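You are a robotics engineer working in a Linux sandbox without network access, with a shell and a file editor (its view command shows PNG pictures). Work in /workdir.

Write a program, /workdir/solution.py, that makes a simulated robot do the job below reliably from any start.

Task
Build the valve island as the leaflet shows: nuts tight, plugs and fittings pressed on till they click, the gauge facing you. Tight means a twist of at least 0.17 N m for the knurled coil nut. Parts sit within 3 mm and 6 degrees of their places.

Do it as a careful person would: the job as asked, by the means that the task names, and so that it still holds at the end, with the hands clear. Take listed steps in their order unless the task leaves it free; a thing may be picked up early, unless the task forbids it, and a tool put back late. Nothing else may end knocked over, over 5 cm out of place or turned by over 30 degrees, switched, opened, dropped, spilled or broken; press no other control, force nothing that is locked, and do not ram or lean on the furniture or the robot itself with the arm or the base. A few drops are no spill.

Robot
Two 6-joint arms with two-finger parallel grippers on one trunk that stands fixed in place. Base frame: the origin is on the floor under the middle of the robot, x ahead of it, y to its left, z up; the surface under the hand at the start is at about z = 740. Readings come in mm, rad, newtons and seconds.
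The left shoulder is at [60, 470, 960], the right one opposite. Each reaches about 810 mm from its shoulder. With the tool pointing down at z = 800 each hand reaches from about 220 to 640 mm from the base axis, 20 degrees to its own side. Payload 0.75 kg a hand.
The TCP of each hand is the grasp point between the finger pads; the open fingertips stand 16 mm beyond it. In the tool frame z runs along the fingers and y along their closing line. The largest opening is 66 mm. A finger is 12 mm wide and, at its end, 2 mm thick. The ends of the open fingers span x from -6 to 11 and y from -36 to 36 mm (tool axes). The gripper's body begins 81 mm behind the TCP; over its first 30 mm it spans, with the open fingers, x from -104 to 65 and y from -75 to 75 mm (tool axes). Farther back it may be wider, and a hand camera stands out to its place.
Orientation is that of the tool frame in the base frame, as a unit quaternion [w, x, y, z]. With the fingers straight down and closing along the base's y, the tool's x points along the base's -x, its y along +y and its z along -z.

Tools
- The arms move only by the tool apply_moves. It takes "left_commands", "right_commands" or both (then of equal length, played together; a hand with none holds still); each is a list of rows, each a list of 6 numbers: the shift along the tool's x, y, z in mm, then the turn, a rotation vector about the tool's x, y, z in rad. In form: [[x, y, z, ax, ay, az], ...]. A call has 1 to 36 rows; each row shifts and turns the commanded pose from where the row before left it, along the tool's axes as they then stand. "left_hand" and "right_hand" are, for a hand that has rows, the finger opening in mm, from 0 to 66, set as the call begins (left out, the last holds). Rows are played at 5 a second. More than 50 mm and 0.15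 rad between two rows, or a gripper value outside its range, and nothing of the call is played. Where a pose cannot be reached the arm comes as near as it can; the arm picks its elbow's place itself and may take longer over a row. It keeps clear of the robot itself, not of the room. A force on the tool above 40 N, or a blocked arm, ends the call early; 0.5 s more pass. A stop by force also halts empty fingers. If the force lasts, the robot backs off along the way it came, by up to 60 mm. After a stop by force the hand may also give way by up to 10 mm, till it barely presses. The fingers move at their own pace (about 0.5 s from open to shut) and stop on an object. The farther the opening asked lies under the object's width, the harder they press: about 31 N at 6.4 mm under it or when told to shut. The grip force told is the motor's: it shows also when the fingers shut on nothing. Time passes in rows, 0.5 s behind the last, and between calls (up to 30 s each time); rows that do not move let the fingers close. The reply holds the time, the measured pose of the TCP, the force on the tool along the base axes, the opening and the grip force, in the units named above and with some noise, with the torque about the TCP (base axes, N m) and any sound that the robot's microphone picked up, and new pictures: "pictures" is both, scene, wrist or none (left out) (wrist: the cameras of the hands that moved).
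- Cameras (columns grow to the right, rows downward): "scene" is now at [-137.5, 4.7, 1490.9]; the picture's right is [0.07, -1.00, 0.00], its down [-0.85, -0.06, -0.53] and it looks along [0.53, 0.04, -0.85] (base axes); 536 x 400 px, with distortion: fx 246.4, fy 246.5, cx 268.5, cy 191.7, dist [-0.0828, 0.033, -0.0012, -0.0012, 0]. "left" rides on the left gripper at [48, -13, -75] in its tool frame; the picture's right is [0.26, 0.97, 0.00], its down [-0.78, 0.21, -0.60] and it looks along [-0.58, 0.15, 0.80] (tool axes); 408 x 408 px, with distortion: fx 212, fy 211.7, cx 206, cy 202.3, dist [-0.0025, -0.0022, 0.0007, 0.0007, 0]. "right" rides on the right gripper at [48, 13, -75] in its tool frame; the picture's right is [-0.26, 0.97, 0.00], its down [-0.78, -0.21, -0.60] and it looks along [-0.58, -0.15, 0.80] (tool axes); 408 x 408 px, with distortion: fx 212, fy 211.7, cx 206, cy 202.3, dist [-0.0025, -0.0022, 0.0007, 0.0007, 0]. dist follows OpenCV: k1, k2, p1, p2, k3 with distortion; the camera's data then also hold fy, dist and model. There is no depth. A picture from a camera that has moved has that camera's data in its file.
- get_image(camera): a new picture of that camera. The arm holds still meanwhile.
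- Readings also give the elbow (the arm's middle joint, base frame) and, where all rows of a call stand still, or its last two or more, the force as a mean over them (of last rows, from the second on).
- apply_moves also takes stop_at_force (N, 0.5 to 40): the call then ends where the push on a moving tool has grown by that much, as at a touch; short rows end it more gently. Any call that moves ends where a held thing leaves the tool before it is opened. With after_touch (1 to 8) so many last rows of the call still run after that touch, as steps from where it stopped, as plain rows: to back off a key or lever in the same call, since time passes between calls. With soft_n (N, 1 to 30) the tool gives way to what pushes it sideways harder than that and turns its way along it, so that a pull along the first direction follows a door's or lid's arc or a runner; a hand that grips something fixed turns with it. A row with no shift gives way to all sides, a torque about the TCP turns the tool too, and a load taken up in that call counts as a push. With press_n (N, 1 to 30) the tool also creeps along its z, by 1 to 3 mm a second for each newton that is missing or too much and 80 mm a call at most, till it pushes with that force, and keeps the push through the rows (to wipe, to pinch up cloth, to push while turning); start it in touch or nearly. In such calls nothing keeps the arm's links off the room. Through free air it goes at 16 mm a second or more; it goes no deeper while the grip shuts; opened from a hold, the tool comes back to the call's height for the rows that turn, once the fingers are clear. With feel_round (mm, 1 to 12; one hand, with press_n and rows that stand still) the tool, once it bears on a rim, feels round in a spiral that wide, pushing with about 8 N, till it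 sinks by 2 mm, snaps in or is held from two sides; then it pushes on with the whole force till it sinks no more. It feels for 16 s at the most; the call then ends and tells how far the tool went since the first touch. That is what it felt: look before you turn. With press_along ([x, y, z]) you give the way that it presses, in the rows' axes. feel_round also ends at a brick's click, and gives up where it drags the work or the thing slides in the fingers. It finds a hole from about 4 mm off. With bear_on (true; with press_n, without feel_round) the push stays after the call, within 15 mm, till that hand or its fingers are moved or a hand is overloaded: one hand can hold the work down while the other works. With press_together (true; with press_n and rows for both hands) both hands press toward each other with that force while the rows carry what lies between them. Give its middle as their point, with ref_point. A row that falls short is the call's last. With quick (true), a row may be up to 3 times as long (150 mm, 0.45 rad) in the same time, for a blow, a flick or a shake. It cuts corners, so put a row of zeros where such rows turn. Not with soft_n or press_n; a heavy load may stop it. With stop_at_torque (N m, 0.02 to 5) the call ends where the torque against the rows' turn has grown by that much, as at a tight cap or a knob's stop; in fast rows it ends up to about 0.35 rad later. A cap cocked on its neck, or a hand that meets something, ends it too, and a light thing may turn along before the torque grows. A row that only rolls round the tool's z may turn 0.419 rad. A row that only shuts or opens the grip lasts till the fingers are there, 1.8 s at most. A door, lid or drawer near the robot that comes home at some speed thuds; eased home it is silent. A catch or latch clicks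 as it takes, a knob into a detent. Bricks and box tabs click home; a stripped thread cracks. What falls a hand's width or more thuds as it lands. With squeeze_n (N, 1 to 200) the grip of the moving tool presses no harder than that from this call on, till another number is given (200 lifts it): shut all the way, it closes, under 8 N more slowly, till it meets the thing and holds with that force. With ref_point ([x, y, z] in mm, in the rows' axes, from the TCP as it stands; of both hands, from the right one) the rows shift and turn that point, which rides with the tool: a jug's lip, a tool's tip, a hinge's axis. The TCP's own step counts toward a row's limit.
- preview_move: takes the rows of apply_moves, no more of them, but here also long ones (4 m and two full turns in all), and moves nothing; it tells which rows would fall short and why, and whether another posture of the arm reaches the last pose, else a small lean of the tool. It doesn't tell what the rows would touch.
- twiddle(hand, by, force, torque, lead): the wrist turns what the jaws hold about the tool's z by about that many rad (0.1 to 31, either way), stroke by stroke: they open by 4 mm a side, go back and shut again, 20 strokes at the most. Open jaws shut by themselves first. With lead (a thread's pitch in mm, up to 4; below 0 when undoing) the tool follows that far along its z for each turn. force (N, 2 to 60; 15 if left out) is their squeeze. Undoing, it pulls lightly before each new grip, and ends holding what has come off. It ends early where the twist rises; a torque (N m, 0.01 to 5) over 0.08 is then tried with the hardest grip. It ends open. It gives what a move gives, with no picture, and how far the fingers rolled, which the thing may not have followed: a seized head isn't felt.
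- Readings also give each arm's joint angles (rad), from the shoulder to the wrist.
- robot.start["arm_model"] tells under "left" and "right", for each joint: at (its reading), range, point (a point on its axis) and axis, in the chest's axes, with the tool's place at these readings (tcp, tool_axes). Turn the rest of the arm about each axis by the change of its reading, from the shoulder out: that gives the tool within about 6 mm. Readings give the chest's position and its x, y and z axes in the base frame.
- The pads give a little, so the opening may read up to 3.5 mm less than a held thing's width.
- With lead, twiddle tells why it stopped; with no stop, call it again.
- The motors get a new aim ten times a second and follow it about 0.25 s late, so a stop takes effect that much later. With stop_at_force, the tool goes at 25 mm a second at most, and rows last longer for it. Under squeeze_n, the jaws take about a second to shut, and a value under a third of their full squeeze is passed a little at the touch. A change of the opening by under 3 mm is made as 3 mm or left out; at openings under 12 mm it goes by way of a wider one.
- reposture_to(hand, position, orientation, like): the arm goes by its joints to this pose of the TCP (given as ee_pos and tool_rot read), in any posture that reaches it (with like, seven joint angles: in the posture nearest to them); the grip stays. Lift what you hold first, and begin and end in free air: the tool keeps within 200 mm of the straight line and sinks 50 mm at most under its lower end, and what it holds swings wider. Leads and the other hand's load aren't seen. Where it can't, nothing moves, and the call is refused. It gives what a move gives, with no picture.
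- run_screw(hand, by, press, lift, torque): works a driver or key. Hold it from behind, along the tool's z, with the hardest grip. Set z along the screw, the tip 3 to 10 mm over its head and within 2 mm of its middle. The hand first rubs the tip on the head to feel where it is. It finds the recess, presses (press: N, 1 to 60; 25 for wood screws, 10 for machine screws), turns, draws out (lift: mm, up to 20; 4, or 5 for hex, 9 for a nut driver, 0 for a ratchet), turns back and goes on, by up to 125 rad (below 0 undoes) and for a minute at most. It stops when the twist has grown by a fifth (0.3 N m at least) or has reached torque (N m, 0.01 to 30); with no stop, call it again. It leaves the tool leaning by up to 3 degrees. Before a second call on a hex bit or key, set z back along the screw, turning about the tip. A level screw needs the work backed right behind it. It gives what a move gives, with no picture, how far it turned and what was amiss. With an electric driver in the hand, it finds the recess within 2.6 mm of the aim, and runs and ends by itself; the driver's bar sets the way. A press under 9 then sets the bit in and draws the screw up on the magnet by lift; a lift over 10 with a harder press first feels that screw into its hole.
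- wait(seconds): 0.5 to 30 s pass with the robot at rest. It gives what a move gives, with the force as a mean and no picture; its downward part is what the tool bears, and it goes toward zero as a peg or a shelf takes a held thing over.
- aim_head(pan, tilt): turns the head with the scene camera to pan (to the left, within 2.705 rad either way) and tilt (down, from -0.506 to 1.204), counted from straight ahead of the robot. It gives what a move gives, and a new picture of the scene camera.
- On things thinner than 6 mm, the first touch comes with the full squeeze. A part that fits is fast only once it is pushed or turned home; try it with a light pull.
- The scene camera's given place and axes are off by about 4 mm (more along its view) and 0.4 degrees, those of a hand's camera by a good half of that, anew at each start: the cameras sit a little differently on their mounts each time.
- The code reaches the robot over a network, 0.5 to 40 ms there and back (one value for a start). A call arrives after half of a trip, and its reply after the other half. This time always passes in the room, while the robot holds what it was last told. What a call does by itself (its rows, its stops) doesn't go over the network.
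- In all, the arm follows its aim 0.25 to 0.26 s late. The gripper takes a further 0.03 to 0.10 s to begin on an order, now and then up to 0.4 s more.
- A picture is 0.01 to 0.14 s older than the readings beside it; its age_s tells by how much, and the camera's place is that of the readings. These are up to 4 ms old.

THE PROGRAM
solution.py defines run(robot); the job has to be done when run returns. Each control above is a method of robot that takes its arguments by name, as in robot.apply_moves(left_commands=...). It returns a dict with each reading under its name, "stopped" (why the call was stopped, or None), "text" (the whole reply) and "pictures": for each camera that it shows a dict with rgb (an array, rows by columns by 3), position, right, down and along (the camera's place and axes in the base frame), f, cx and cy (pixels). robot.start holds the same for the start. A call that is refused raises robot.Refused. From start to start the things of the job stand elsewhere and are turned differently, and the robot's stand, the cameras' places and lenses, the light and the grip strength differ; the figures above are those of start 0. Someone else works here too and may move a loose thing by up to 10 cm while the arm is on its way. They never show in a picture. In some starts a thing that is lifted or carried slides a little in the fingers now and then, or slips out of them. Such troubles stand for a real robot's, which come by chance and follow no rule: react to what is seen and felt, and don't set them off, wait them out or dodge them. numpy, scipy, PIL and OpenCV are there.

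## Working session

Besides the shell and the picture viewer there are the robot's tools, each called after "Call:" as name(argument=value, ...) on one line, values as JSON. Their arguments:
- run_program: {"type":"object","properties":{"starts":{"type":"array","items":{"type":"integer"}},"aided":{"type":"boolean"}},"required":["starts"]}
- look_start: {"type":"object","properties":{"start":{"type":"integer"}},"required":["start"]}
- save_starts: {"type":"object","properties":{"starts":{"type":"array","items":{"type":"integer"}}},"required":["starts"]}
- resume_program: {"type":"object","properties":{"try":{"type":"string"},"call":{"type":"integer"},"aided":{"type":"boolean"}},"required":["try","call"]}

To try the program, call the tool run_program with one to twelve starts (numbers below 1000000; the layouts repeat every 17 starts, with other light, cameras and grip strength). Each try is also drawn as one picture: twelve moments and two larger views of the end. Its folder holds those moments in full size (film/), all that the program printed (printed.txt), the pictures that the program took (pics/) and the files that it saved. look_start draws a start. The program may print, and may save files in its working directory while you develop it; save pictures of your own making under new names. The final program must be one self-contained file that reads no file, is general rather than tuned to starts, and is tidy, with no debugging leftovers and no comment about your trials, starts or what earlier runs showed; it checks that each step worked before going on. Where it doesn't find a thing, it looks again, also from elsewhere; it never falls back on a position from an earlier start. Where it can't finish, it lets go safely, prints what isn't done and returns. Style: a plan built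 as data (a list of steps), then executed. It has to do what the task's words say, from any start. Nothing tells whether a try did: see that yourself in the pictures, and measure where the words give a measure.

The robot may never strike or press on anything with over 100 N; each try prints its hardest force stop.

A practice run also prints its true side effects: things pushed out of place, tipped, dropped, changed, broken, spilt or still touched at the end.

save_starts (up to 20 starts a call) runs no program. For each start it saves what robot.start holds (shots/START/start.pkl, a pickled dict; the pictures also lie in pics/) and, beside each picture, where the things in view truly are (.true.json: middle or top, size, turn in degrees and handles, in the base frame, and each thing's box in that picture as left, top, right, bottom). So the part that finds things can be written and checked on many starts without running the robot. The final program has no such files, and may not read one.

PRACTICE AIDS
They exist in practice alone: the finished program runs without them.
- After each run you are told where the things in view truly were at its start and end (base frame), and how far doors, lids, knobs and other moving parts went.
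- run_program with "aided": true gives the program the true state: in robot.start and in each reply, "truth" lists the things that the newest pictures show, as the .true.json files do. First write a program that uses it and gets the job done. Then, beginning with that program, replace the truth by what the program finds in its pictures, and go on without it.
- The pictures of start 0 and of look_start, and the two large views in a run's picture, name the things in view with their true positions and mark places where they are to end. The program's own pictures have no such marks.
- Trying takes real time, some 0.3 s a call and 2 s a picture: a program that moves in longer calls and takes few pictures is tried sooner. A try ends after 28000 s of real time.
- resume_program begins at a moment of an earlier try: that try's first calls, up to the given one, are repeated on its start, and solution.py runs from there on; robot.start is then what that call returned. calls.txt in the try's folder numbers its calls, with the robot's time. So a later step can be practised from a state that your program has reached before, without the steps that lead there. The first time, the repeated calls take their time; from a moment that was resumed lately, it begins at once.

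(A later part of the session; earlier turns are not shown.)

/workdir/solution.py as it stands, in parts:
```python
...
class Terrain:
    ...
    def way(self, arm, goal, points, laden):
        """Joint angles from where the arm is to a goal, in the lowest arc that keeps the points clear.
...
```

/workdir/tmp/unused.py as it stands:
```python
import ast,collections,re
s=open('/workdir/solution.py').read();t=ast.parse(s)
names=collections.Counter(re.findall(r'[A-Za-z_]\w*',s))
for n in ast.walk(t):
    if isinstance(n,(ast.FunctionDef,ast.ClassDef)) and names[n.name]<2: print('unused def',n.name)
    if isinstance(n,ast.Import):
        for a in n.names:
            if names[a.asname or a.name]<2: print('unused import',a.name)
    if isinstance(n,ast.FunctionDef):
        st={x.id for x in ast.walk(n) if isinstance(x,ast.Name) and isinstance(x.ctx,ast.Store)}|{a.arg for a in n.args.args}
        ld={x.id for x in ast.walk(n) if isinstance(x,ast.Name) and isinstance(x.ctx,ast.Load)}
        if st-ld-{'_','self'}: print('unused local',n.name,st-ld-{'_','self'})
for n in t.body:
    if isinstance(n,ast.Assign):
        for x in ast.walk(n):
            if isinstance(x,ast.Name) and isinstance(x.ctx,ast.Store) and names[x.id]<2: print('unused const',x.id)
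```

```bash
cd /workdir && sed -n 1600,2160p solution.py
```

```text
            self.arm = None

    def rise(self, height, **options):
        """Go straight up or down, as far as the arm reaches."""
        poses = np.array([shift(z=z) @ self.arm.pose for z in np.linspace(0, height, int(abs(height) / 9.1) + 2)[1:]])
        reachable = self.arm.inverse(frame(-self.arm.errors[9:12]) @ poses)[:, 2] > 0.4
        self.arm.follow([self.arm.solve(pose) for pose in poses[reachable]] or [self.arm.aim], **options)

    # -- looking

    def register(self, view, others=(), wide=False):
        """Correct the arm's calibration by where the island shows. Returns whether it was seen."""
        arm, island, pose = self.arm, self.bench.island, self.bench.pose
        others = [*view.hiding, *others, *(thing.body for thing in self.bench.things if thing is not self.load)]
        pivot = frame(apply(view.pose, (0, 0, 130)))
        if wide:
            turned = [about(pivot, turn(Z, a), pose) for a in (-6, -3, 0, 3, 6)]
            starts = sweep(view, island, turned, grid(30, 30, 2.5), others)
            seen = max((fit(view, island, start, (10, 10, 10, 4, 4, 4), others, (8, 6, 4, 3, 2, 2), pivot, pose)
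                        for start in starts), key=lambda seen: seen.count, default=Fit(pose))
        else:
            seen = fit(view, island, pose, (3, 3, 3, 1.5, 1.5, 1.5), others, (7, 5, 4, 3, 2, 2), pivot)
        if seen.share < 0.55 or seen.count < 60:
            return False
        q, in_camera = arm.joints, inv(view.pose) @ seen.pose
        arm.forget_local_error()
        arm.learn(lambda e: twist(inv(pivot) @ arm.true_pose(q, e) @ arm.mount(e) @ in_camera @ inv(pose) @ pivot),
                  seen.information / 4)
        view.pose, view.hiding = arm.pose @ arm.mount(), [arm.fingers()]
        return True

    def align(self, view, others=()):
        if not (self.register(view, others) or self.register(view, others, wide=True)):
            raise Trouble("the island does not show")

    def look(self, arms, point, *viewpoint, **options):
        """A picture of a point, taken with the camera of the best placed arm."""
        self.travel(*Terrain(self.bench.heights()).vantage(arms, point, *viewpoint, **options), opening=66)
        return self.arm.view()

    def overview(self):
        """A picture of the head's camera."""
        view = View(self.link.picture("scene"))
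        self.bench.take_in(view)
        return view

    def survey(self, wanted):
        """Find the manifold, calibrate the arms on it, and find the loose parts."""
        for arm in self.arms:
            if not arm.calibrate_mount(arm.view(self.link.robot.start["pictures"][arm.name])):
                arm.calibrate_mount(arm.view())
        for arm in self.arms:
            self.travel(arm, Arm.PARKED)
        self.arm = None
        for pan, tilt in ((0, 1.0), (-0.2, 0.9), (0.2, 0.9), (0, 0.7)):
            overview = View(self.link.call("aim_head", pan=pan, tilt=tilt)["pictures"]["scene"])
            pose = Bench.find_manifold(overview)
            if pose is not None:
                break
        else:
            raise Trouble("the manifold is not to be seen")
        self.bench, views = Bench(pose, wanted), [overview]
        self.bench.take_in(overview)
        for arm in self.arms:
            known = False
            for (x, y, z), distance, tilt, roll in SURVEY:
                view = self.look([arm], apply(pose, (x, -arm.side * y, z)), distance, tilt, 15 * arm.side, [roll])
                known |= self.register(view, wide=not known) or (y < 100 and self.register(view, wide=True))
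                self.bench.take_in(view)
                views.append(view)
        self.bench.search(sorted(views, key=lambda view: (view is overview, view.pose[2, 2])))

    def glance(self, point, *viewpoint):
        """A list with a picture of a point, taken in; empty if no hand can look there."""
        try:
            view = self.look(self.arms, point, *viewpoint)
        except Trouble:
            return []
        self.register(view)
        self.bench.take_in(view)
        return [view]

    def look_for(self, kind):
        """Search for a missing thing: in an overview, and from several sides wherever that hints at it."""
        self.park()
        bench, overview = self.bench, self.overview()
        known, missing = overview.covered(bench.bodies()), bench.missing.count(kind)
        alike, others = (bench.blotches(overview, kind, known, any_colour)[:3] for any_colour in (False, True))
        series = [(hint, 24, []) for hint in alike] + [(hint, 100, []) for hint in bench.last_seen.get(kind, [])]
        series += [(hint, 24, []) for hint in others if all(norm(hint - same) > 30 for same in alike)]
        series += [(block.middle, 100, []) for block in bench.of_kind("block")]
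        for viewpoint, (hint, _, views) in itertools.product(itertools.islice(self.viewpoints, 3), series):
            views += self.glance(hint, 210, *viewpoint)
            bench.search(views[-1:], tumbled=True)
            if bench.missing.count(kind) < missing:
                return
        finds = [bench.rummage(views, kind, hint, reach) for hint, reach, views in series if len(views) > 1]
        for find in sorted(finds, key=lambda find: -find.merit):
            if find.merit > 0.5:
                bench.adopt(find, doubtful=True)
        for hint in bench.last_seen.get(kind, []):
            bench.suspect(hint, 70)

    def examine(self, thing):
        """Look at a thing from all sides, to be sure how it lies. If that stays unclear, it is to be
        set down in the open, once, and examined there."""
        views = [view for azimuth in (0, 90, 180, -90) for view in self.glance(thing.middle, 175, 40, azimuth)]
        self.bench.lose(thing)
        find = self.bench.settle(views, thing) if views else NOTHING
        if find.merit > 0.62:
            find.thing.unclear &= not thing.unclear
            self.bench.adopt(find)

    def take_stock(self, needed):
        """Look once for whatever has gone missing, so that the hands keep clear of it, and again for
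        the kind that is needed."""
        bench = self.bench
        for kind in block_first(bench.unsought | ({needed} if not bench.of_kind(needed) else set())):
            if kind in bench.missing:
                self.look_for(kind)
        for thing in [thing for thing in bench.things if thing.doubtful]:
            self.examine(thing)
        bench.unsought.clear()
        if not bench.of_kind(needed):
            raise Trouble(f"no {needed} is to be seen")

    def review(self, thing):
        """Look closely at a loose thing, and notice what else has gone from its place."""
        bench, view = self.bench, self.arm.view()
        bench.take_in(view)
        find = bench.match(view, thing.kind, [thing.pose], grid(12, 12, 1.5), but=thing)
        if not (KINDS[thing.kind].round and abs(thing.pose[2, 2]) > 0.95):
            turned = bench.match(view, thing.kind, thing.spun(-10, 10), grid(12, 12, 1.5), but=thing)
            find = turned if turned.evidence > 1.3 * find.evidence else find
        gone = ([thing] if find.merit < 0.55 else []) + bench.vacated(view) + bench.vacated(self.overview())
        for other in gone:
            bench.lose(*bench.together(other))
        if gone:
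            bench.search([view], tumbled=True)
            raise Trouble(f"the {gone[0].kind} is not where it was")
        thing.pose = find.thing.pose

    def check_hold(self, view):
        """Measure how the load sits in the fingers, where it may have slid or swung."""
        arm, shape = self.arm, self.load.shape
        others = view.hiding + self.bench.bodies(but=self.load)
        pivot, pose = arm.pose @ frame(PAD), arm.pose @ self.held

        def fitted(start):
            return fit(view, shape, start, (2, 1, 2, 3, 5, 3), others, (8, 6, 4, 3, 2, 2), pivot)

        seen = fitted(pose)
        if seen.share < 0.72:
            swings = [about(pivot, turn(Y, angle), pose) for angle in range(-45, 46, 5)]
            starts = sweep(view, shape, swings, grid(15, 0, 1.5, 15) @ pivot[:3, :3].T, others)
            rival = max(map(fitted, starts), key=lambda other: other.share, default=seen)
            seen = rival if rival.share > seen.share + 0.1 and rival.count > 0.7 * seen.count else seen
        if seen.share < 0.4 or not self.holding:
            raise Trouble(f"the {self.load.kind} does not sit right in the fingers")
        self.held = inv(arm.pose) @ seen.pose

    def sight(self):
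        """Measure the load and the island in one picture."""
        view = self.arm.view()
        self.check_hold(view)
        self.align(view, [(self.load.shape, self.arm.pose @ self.held)])

    def inspect(self, step, expected, search=0.0):
        """How a part sits on the island, as an offset from its seat, or None if it does not show
        there. It is looked for at an expected height, and up to so far above and below."""
        view, shape, seat = self.arm.view(), SHAPES[step.kind], self.seat(step)
        pose = seat @ shift(z=expected)
        with self.bench.without(step.name):
            self.align(view, [(shape, pose)])
            others = view.hiding + self.bench.bodies()
            starts = [pose] + (sweep(view, shape, [pose], grid(0, 0, 1, search), others) if search else [])
            seen = max((fit(view, shape, start, (1, 1, 3, 1.5, 1.5, 4), others, (5, 4, 3, 2, 2)) for start in starts),
                       key=lambda seen: seen.count)
        return inv(seat) @ seen.pose if seen.share > 0.5 else None

    # -- taking and leaving

    def take(self, kind, seat, thing=None):
        """Pick up the given thing, or whichever of a kind is best placed."""
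        bench = self.bench
        self.take_stock(kind)
        things = [thing] if thing in bench.things else bench.of_kind(kind)
        route, carry = choose_carry([Route(bench, self.arms, other, seat) for other in things])
        thing = route.thing
        for _ in range(3):
            if carry.cost > HOPELESS:
                self.shove(route)
                raise Trouble(f"the {kind} lies where it cannot be gripped")
            arm, thing.pose = carry.arm, carry.start
            tool = thing.pose @ carry.grasp
            bench.tried.append(tool)
            self.travel(arm, shift(z=HOVER) @ tool, carry.width + PLAYS[0])
            self.review(thing)
            distance, angle = gap(tool, thing.pose @ carry.grasp)
            if distance < 15 and angle < 15 and route.allows(arm, carry.grasp, carry.width, thing.pose):
                break
            route, carry = choose_carry([Route(bench, self.arms, thing, seat)])
        else:
            raise Trouble(f"no steady grasp is found for the {kind}")
        self.route = route
        self.grasp(thing, carry)

    def shove(self, route):
        """Push a thing out of a tight place. It and its neighbours are to be examined afterwards."""
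        bench, thing = self.bench, route.thing
        bench.suspect(thing.middle, 45)
        arm, start, end = route.shove(Terrain(bench.heights()))
        self.travel(arm, shift(z=HOVER) @ start, 50)
        view = arm.view()
        bench.take_in(view)
        find = bench.match(view, thing.kind, [thing.pose], grid(9, 9, 1.5), but=thing)
        if find.merit > 0.55:
            start, end = (frame(find.thing.middle - thing.middle) @ tool for tool in (start, end))
        arm.go(shift(z=25) @ start, 4, opening=0)
        arm.close_in(start, arm.miss(shift(z=25) @ start))
        if arm.miss(start)[2] < 5:
            arm.go(end, 4)
            arm.go(blend(end, start, 0.15), 4)
        thing.doubtful = False
        bench.lose(thing)
        self.rise(HOVER)

    def grasp(self, thing, carry):
        arm, tool = self.arm, thing.pose @ carry.grasp
        opening = self.route.terrain.opening(tool, carry.width)
        above = shift(z=max(apply(thing.pose, corners_of(thing.kind))[:, 2].max() - apply(tool, PAD)[2], 8) + 9) @ tool
        arm.go(above, 6, opening=opening)
        arm.close_in(tool, arm.miss(above))
        if arm.miss(tool)[2] > 4:
            self.bench.lose(thing)
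            raise Trouble(f"the fingers do not get round the {thing.kind}")
        arm.grip(0)
        if not (0.68 * carry.width if carry.cost < LAST_RESORT else 4) < arm.opening < carry.width + 3:
            self.bench.lose(thing)
            arm.grip(max(opening, arm.opening + 4))
            raise Trouble(f"the fingers have missed the {thing.kind}")
        self.load, self.width = thing, arm.opening
        self.held = squeezed(thing.kind, inv(arm.pose) @ thing.pose, carry.grasp)
        self.rise(24)

    def let_go(self):
        """Stop pushing, open the fingers as far as there is room, and withdraw them."""
        arm, thing = self.arm, self.load
        thing.pose = arm.pose @ self.held
        opening = Terrain(self.bench.heights(but=thing)).opening(arm.pose, round(self.width) + 1)
        arm.relax()
        self.load = None
        arm.grip(opening)
        self.rise(HOVER + 4)

    def put_down(self):
        """Set the load on the table, where it is best placed for what follows."""
        arm, thing = self.arm, self.load
        carry = self.route.carry_on(arm, self.held, round(self.width), home=False)
        if not np.isfinite(carry.cost):
            raise Trouble(f"there is no place to set the {thing.kind} down")
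        self.travel(arm, shift(z=22) @ carry.goal @ inv(self.held))
        with contextlib.suppress(Trouble):
            self.check_hold(arm.view())
        if not self.holding:
            raise Trouble(f"the {thing.kind} has slipped out")
        arm.go(shift(z=5) @ carry.goal @ inv(self.held), 6)
        arm.go(carry.goal @ inv(self.held), 2, push=2.5)
        x, y, z = (arm.pose @ self.held)[:3, 3]
        if z > carry.goal[2, 3] + 6:
            self.bench.distrust(apply(carry.goal, middle_of(thing.kind)))
            self.route = Route(self.bench, self.arms, thing, self.route.seats[0])
            self.rise(25)
            raise Trouble(f"something lies where the {thing.kind} was to be set down")
        self.let_go()
        thing.pose, thing.doubtful = frame((x, y, carry.goal[2, 3]), carry.goal[:3, :3]), thing.unclear
        if topples(thing.kind, thing.pose[2, :3]):
            self.bench.lose(thing)

    # -- putting parts on

    def seat(self, step):
        return self.bench.pose @ (self.bench.fitted[step.base][0] if step.base else np.eye(4)) @ step.place

    def over(self, seat, joints=None):
        """Where the load's foot is, or would be at these joint angles, from its seat."""
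        return (inv(seat) @ (self.arm.pose if joints is None else self.arm.true_pose(joints)) @ self.held)[:3, 3]

    def rock(self, seat, trim, heights, angle, push=0.0, phase=0.0, radius=0.0):
        """Move the load through some heights over its seat, while it wobbles about its foot by an angle
        and the foot feels round in a circle."""
        path, count = [], len(heights)
        for number, height in enumerate(heights, 1):
            swell, turned = min(1, number / 2, (count - number) / 2), 0.8 * number + phase
            spoke = swell * np.array([math.cos(turned), math.sin(turned), 0.4 * math.sin(1.7 * turned)])
            foot = frame((*(trim + radius * spoke[:2]), height), rot(math.radians(angle) * spoke))
            path.append(self.arm.solve(seat @ foot @ inv(self.held)))
        self.arm.follow(path, push)

    def clicked(self):
        """Whether the step's part has snapped in, and not popped out again."""
        return re.findall("snap|pop", " ".join(["pop", *self.link.sounds]))[-1] == "snap"

    def lower(self, seat, trim, floor, efforts):
        """Bring the load down to a height over its seat, or till it clicks. Returns whether it got there."""
        mouth, stuck, rounds = KINDS[self.load.kind].mouth, 0, 0
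        aim = self.over(seat)[2]
        while (height := self.over(seat)[2]) > floor and not self.clicked():
            if stuck == len(efforts):
                return False
            outside = height > mouth - 1.5
            if outside and not stuck:
                trim -= 0.4 * (trim + (self.over(seat) - self.over(seat, self.arm.aim))[:2])
            (push, angle), radius = efforts[stuck], min(0.8 * stuck, 3) * outside
            start, aim, rounds = aim, max(aim - 5, height - (2 if stuck else 6), -2), rounds + 1
            heights = np.linspace(start, aim, 2 if height > mouth + 6 else 11)[1:]
            self.rock(seat, trim, heights, angle, push, 2 * rounds, radius)
            stuck = stuck + 1 if height - self.over(seat)[2] < 1 else 0
            if stuck == 3 and not self.clicked():
                with contextlib.suppress(Trouble):
                    self.check_hold(self.arm.view())
        return True

    def withdraw(self, seat):
        """Lift the load off its post or out of its port."""
        seat = seat @ turn(Z, heading(inv(seat) @ self.arm.pose @ self.held))
        height, clear = self.over(seat)[2], KINDS[self.load.kind].mouth + 10
        if height < clear:
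            self.rock(seat, self.over(seat)[:2], np.linspace(height, clear, int((clear - height) / 2) + 4)[1:], 1.2)

    def insert(self):
        """Bring the load home. Returns False if, as it sits in the fingers, that cannot be done."""
        arm, kind, width = self.arm, KINDS[self.load.kind], round(self.width)
        carry = self.route.carry_on(arm, self.held, width, home=True)
        if not np.isfinite(carry.cost):
            return False
        seat = carry.goal
        self.travel(arm, shift(z=kind.mouth + 28) @ seat @ inv(self.held))
        for attempt in range(4):
            self.sight()
            if not self.route.allows(arm, inv(self.held), width, seat):
                return False
            if attempt == 0:
                arm.go(shift(z=kind.mouth + 10) @ seat @ inv(self.held), 6)
            elif getattr(self, kind.joint)(seat, np.zeros(2)):
                return True
            else:
                self.withdraw(seat)
        raise Trouble(f"the {self.load.kind} does not go on")

    def slide(self, seat, trim):
        for _ in range(3):
            if not self.lower(seat, trim, 0.8, EASING) and self.over(seat)[2] > 3:
                return False
            self.sight()
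            if self.over(seat)[2] < 1.8:
                return True
        return False

    def thread(self, seat, trim):
        """Set a nut on its post and give it its first turn."""
        mouth = KINDS["nut"].mouth
        if not self.lower(seat, trim, mouth - 2.4, GENTLE[:5]) and self.over(seat)[2] > mouth - 1.5:
            return False
        place = shift(*self.over(seat) - (0, 0, 1))
        self.arm.follow([self.arm.solve(seat @ place @ turn(Z, -a) @ inv(self.held)) for a in range(0, 41, 5)], push=3)
        return True

    def snap(self, seat, trim):
        self.lower(seat, trim, 3.0, GENTLE)
        if not self.clicked() and self.over(seat)[2] < 5:
            self.lower(seat, trim, -4, PRESSING)
        return self.clicked()

    def confirm(self, step, search=0.0):
        """Check a part on the island by eye, in doubt from a second side as well. If it is home, it
        belongs to the island from now on."""
        kind, seat = KINDS[step.kind], self.seat(step)
        threaded = kind.joint == "thread"
        highest = {"slide": 2.0, "thread": kind.mouth - 1.4, "snap": 3.5 if self.clicked() else -np.inf}[kind.joint]
        loose = None
        for side in range(2):
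            if side:
                middle = apply(seat, middle_of(step.kind))
                self.travel(*Terrain(self.bench.heights()).vantage([self.arm], middle, 170, 45), opening=66)
            offset = self.inspect(step, kind.mouth - 3 if threaded else search, max(search, 4))
            if offset is None:
                continue
            spin = 0 if kind.round else heading(offset)
            if norm(offset[:2, 3]) < 2.5 and offset[2, 3] < highest and slant(offset) < 5 and abs(spin) < 5:
                place = shift(z=offset[2, 3] * threaded) @ turn(Z, spin * (step.kind == "coil"))
                self.bench.build_in(step.name, step.kind, inv(self.bench.pose) @ seat @ place)
                self.bench.missing.remove(step.kind)
                return True
            loose = NOTHING._replace(thing=Thing(step.kind, seat @ offset))
        if loose:
            self.bench.adopt(loose)
        return False

    # -- the steps

    def fit(self, step):
        """Fetch a part, by way of the table if need be, and put it on."""
        thing = None
        for _ in range(6):
            if not self.load:
                self.take(step.kind, self.seat(step), thing)
            thing = self.load
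            if self.insert():
                break
            self.put_down()
        else:
            raise Trouble(f"no grasp brings the {step.name} home")
        self.let_go()
        self.bench.lose(thing)
        if not self.confirm(step):
            raise Trouble(f"the {step.name} is not home")

    def nut_height(self, step, expected):
        """Measure how far a nut stands above its seat. One that is off its thread is to be fitted anew."""
        bench, offset = self.bench, self.inspect(step, expected, 3)
        if offset is None or norm(offset[:2, 3]) > 3 or offset[2, 3] > KINDS["nut"].mouth - 1:
            self.rise(25)
            del bench.fitted[step.name]
            bench.missing.append(step.kind)
            if not self.confirm(step, 6):
                raise Trouble(f"the {step.name} is not on its thread")
            raise Trouble(f"the {step.name} is hard to see")
        bench.build_in(step.name, step.kind, inv(bench.pose) @ self.seat(step) @ shift(z=max(offset[2, 3], 0)))
        return offset[2, 3]

    def tighten(self, step):
        """Turn a nut down stroke by stroke, till it sits on its coil and twice meets the twist asked for."""
        if step.name not in self.bench.fitted:
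            self.fit(step)
        seat, opening = self.seat(step), NUT_WIDTH + PLAYS[0]
        height = (inv(seat) @ self.bench.pose @ self.bench.fitted[step.name][0])[2, 3]
        with self.bench.without(step.name):
            terrain = Terrain(self.bench.heights())
        arm, grasp, azimuths = terrain.stroke(self.arms, frame(apply(seat, (0, 0, NUT_GRIP))), NUT_WIDTH)
        sink = PITCH * np.ptp(azimuths) / 360

        def at(azimuth, lift=0.0):
            return frame(apply(seat, (0, 0, NUT_GRIP + max(height, 0) + lift))) @ turn(Z, azimuth) @ grasp

        def stroke():
            """Grip, turn, open and go back. Returns whether the twist ended the turn."""
            if norm(miss := arm.miss(at(azimuths[0]))) > 3.2:
                arm.close_in(at(azimuths[0]), miss / 2)
            arm.grip(0)
            if not NUT_WIDTH - 6 < arm.opening < NUT_WIDTH + 1:
                arm.grip(opening)
                raise Trouble(f"the fingers have missed the {step.name}")
            free = arm.follow([arm.solve(at(a)) for a in azimuths[1:]], stop_at_torque=TIGHT)
            reached = azimuths[np.argmin([gap(arm.pose, at(a))[1] for a in azimuths])]
            if not free:
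                arm.grip(opening)
                arm.anchor()
            arm.follow([arm.aim] * 2 + [arm.solve(at(a)) for a in azimuths[::-1] if a >= reached], opening=opening)
            return not free

        self.travel(arm, at(azimuths[0], 25), opening)
        height = self.nut_height(step, height)
        arm.go(at(azimuths[0]), 5)
        firm = idle = 0
        while firm < 2:
            before, count = height, 0
            while count < 5 and firm < 2:
                firm, count = firm + 1 if stroke() else 0, count + 1
                height -= sink * (not firm)
            height = self.nut_height(step, max(height, 0))
            idle = idle + 1 if before - height < 0.3 * count * sink else 0
            if idle > 1 and firm < 2:
                raise Trouble(f"the {step.name} does not get tight")
        if height > 1.2:
            raise Trouble(f"the {step.name} binds before it is down")
        self.bench.build_in(step.name, step.kind, inv(self.bench.pose) @ seat)
        self.rise(25)

    def recover(self, step):
        """After a mishap: get the hand free and empty. Returns whether the part turns out to be home."""
        arm, thing, seat = self.arm, self.load, self.seat(step)
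        if arm is None:
            return False
        at_seat = thing and norm(self.over(seat)[:2]) < 12 and self.over(seat)[2] < KINDS[thing.kind].mouth + 35
        if self.holding:
            if at_seat:
                self.withdraw(seat)
            self.rise(15)
            self.put_down()
            thing.doubtful = True
            return False
        if thing:
            thing.pose, self.load = arm.pose @ self.held, None
            self.bench.lose(thing)
            arm.grip(self.width + PLAYS[1])
        elif step.action == "tighten":
            arm.grip(max(arm.opening, NUT_WIDTH + PLAYS[0]))
        self.rise(HOVER)
        return at_seat and self.confirm(step, KINDS[thing.kind].mouth / 2)

    def carry_out(self, step):
        """Do a step, and after each mishap do it again."""
        self.link.sounds.clear()
        self.bench.tried.clear()
        for _ in range(ATTEMPTS):
            try:
                return getattr(self, step.action)(step)
            except MISHAPS as trouble:
                last = trouble
            for _ in range(3):
                with contextlib.suppress(*MISHAPS):
                    if self.recover(step) and step.action == "fit":
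                        return None
                    break
        raise Trouble(f"{step.action} {step.name}: {last}")

    def retire(self):
        """Leave whatever is still held on what lies under it, and take the hands clear."""
        with contextlib.suppress(*MISHAPS):
            if self.load:
                depth = apply(self.arm.pose @ self.held, corners_of(self.load.kind))[:, 2].min() - TABLE
                with contextlib.suppress(Trouble):
                    self.rise(-depth, stop_at_force=10)
                self.let_go()
            self.park()


# ---------------------------------------------------------------- the plan

# A step acts on a named part of some kind, whose place is given on another part or on the manifold.
Step = namedtuple("Step", "action name kind base place")


def leaflet():
    """The steps of the leaflet, in its order."""
    plan = [Step("fit", f"{colour} valve", f"{colour} valve", None, shift(POST_X, y))
            for colour, y in STATIONS.items()]
    plan += [Step("fit", f"{colour} coil", "coil", f"{colour} valve", shift(z=VALVE_TOP)) for colour in STATIONS]
    plan += [Step(action, f"{colour} nut", "nut", f"{colour} valve", shift(z=COIL_TOP))
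             for colour in STATIONS for action in ("fit", "tighten")]
    plan += [Step("fit", f"{colour} plug", "plug", f"{colour} coil", shift(*PLUG_SEAT)) for colour in STATIONS]
    plan += [Step("fit", f"{port} {kind}", kind, None, shift(*PORTS[port], PORT_TOP - STEM))
             for port, kind in (("rear left", "silencer"), ("front left", "silencer"),
                                ("front right", "elbow"), ("rear right", "gauge"))]
    return plan


def run(robot):
    plan, worker = leaflet(), Worker(robot)
    try:
        worker.survey(["block"] + [step.kind for step in plan if step.action == "fit"])
        while plan:
            worker.carry_out(plan[0])
            plan.pop(0)
    except MISHAPS as trouble:
        print(f"Stopped: {trouble}.")
        print("Not done: " + ", ".join(f"{step.action} {step.name}" for step in plan) + ".")
    else:
        print("The valve island is built.")
    worker.retire()
```

```bash
cd /workdir && cat > /tmp/doc.txt <<'EOF'
"""Builds the valve island: valves, coils, coil nuts, plugs and fittings, in the leaflet's order.

Things are found by fitting models of them to the pictures, and the arms are calibrated on the
manifold in the same way. The plan is a list of steps (see leaflet, at the end). Each step is checked
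by sight, by its click or by its twist before the next begins, and is done again after a mishap.
Lengths are in millimetres.
"""

EOF
cat /tmp/doc.txt src/a_geom.py > /tmp/a.py && cp /tmp/a.py src/a_geom.py && python dev/build.py final && python tmp/unused.py; head -14 solution.py; wc -l solution.py; awk 'length>120' solution.py | wc -l; grep -n "open(\|note(\|truth\|pickle\|sleep" solution.py; cp solution.py tmp/solution_final_039.py; md5sum solution.py
```

```text
"""Builds the valve island: valves, coils, coil nuts, plugs and fittings, in the leaflet's order.

Things are found by fitting models of them to the pictures, and the arms are calibrated on the
manifold in the same way. The plan is a list of steps (see leaflet, at the end). Each step is checked
by sight, by its click or by its twist before the next begins, and is done again after a mishap.
Lengths are in millimetres.
"""

import contextlib
import copy
import functools
import itertools
import math
import re
2168 solution.py
0
96351e54d0f378be8f365feee4e955f5  solution.py
```

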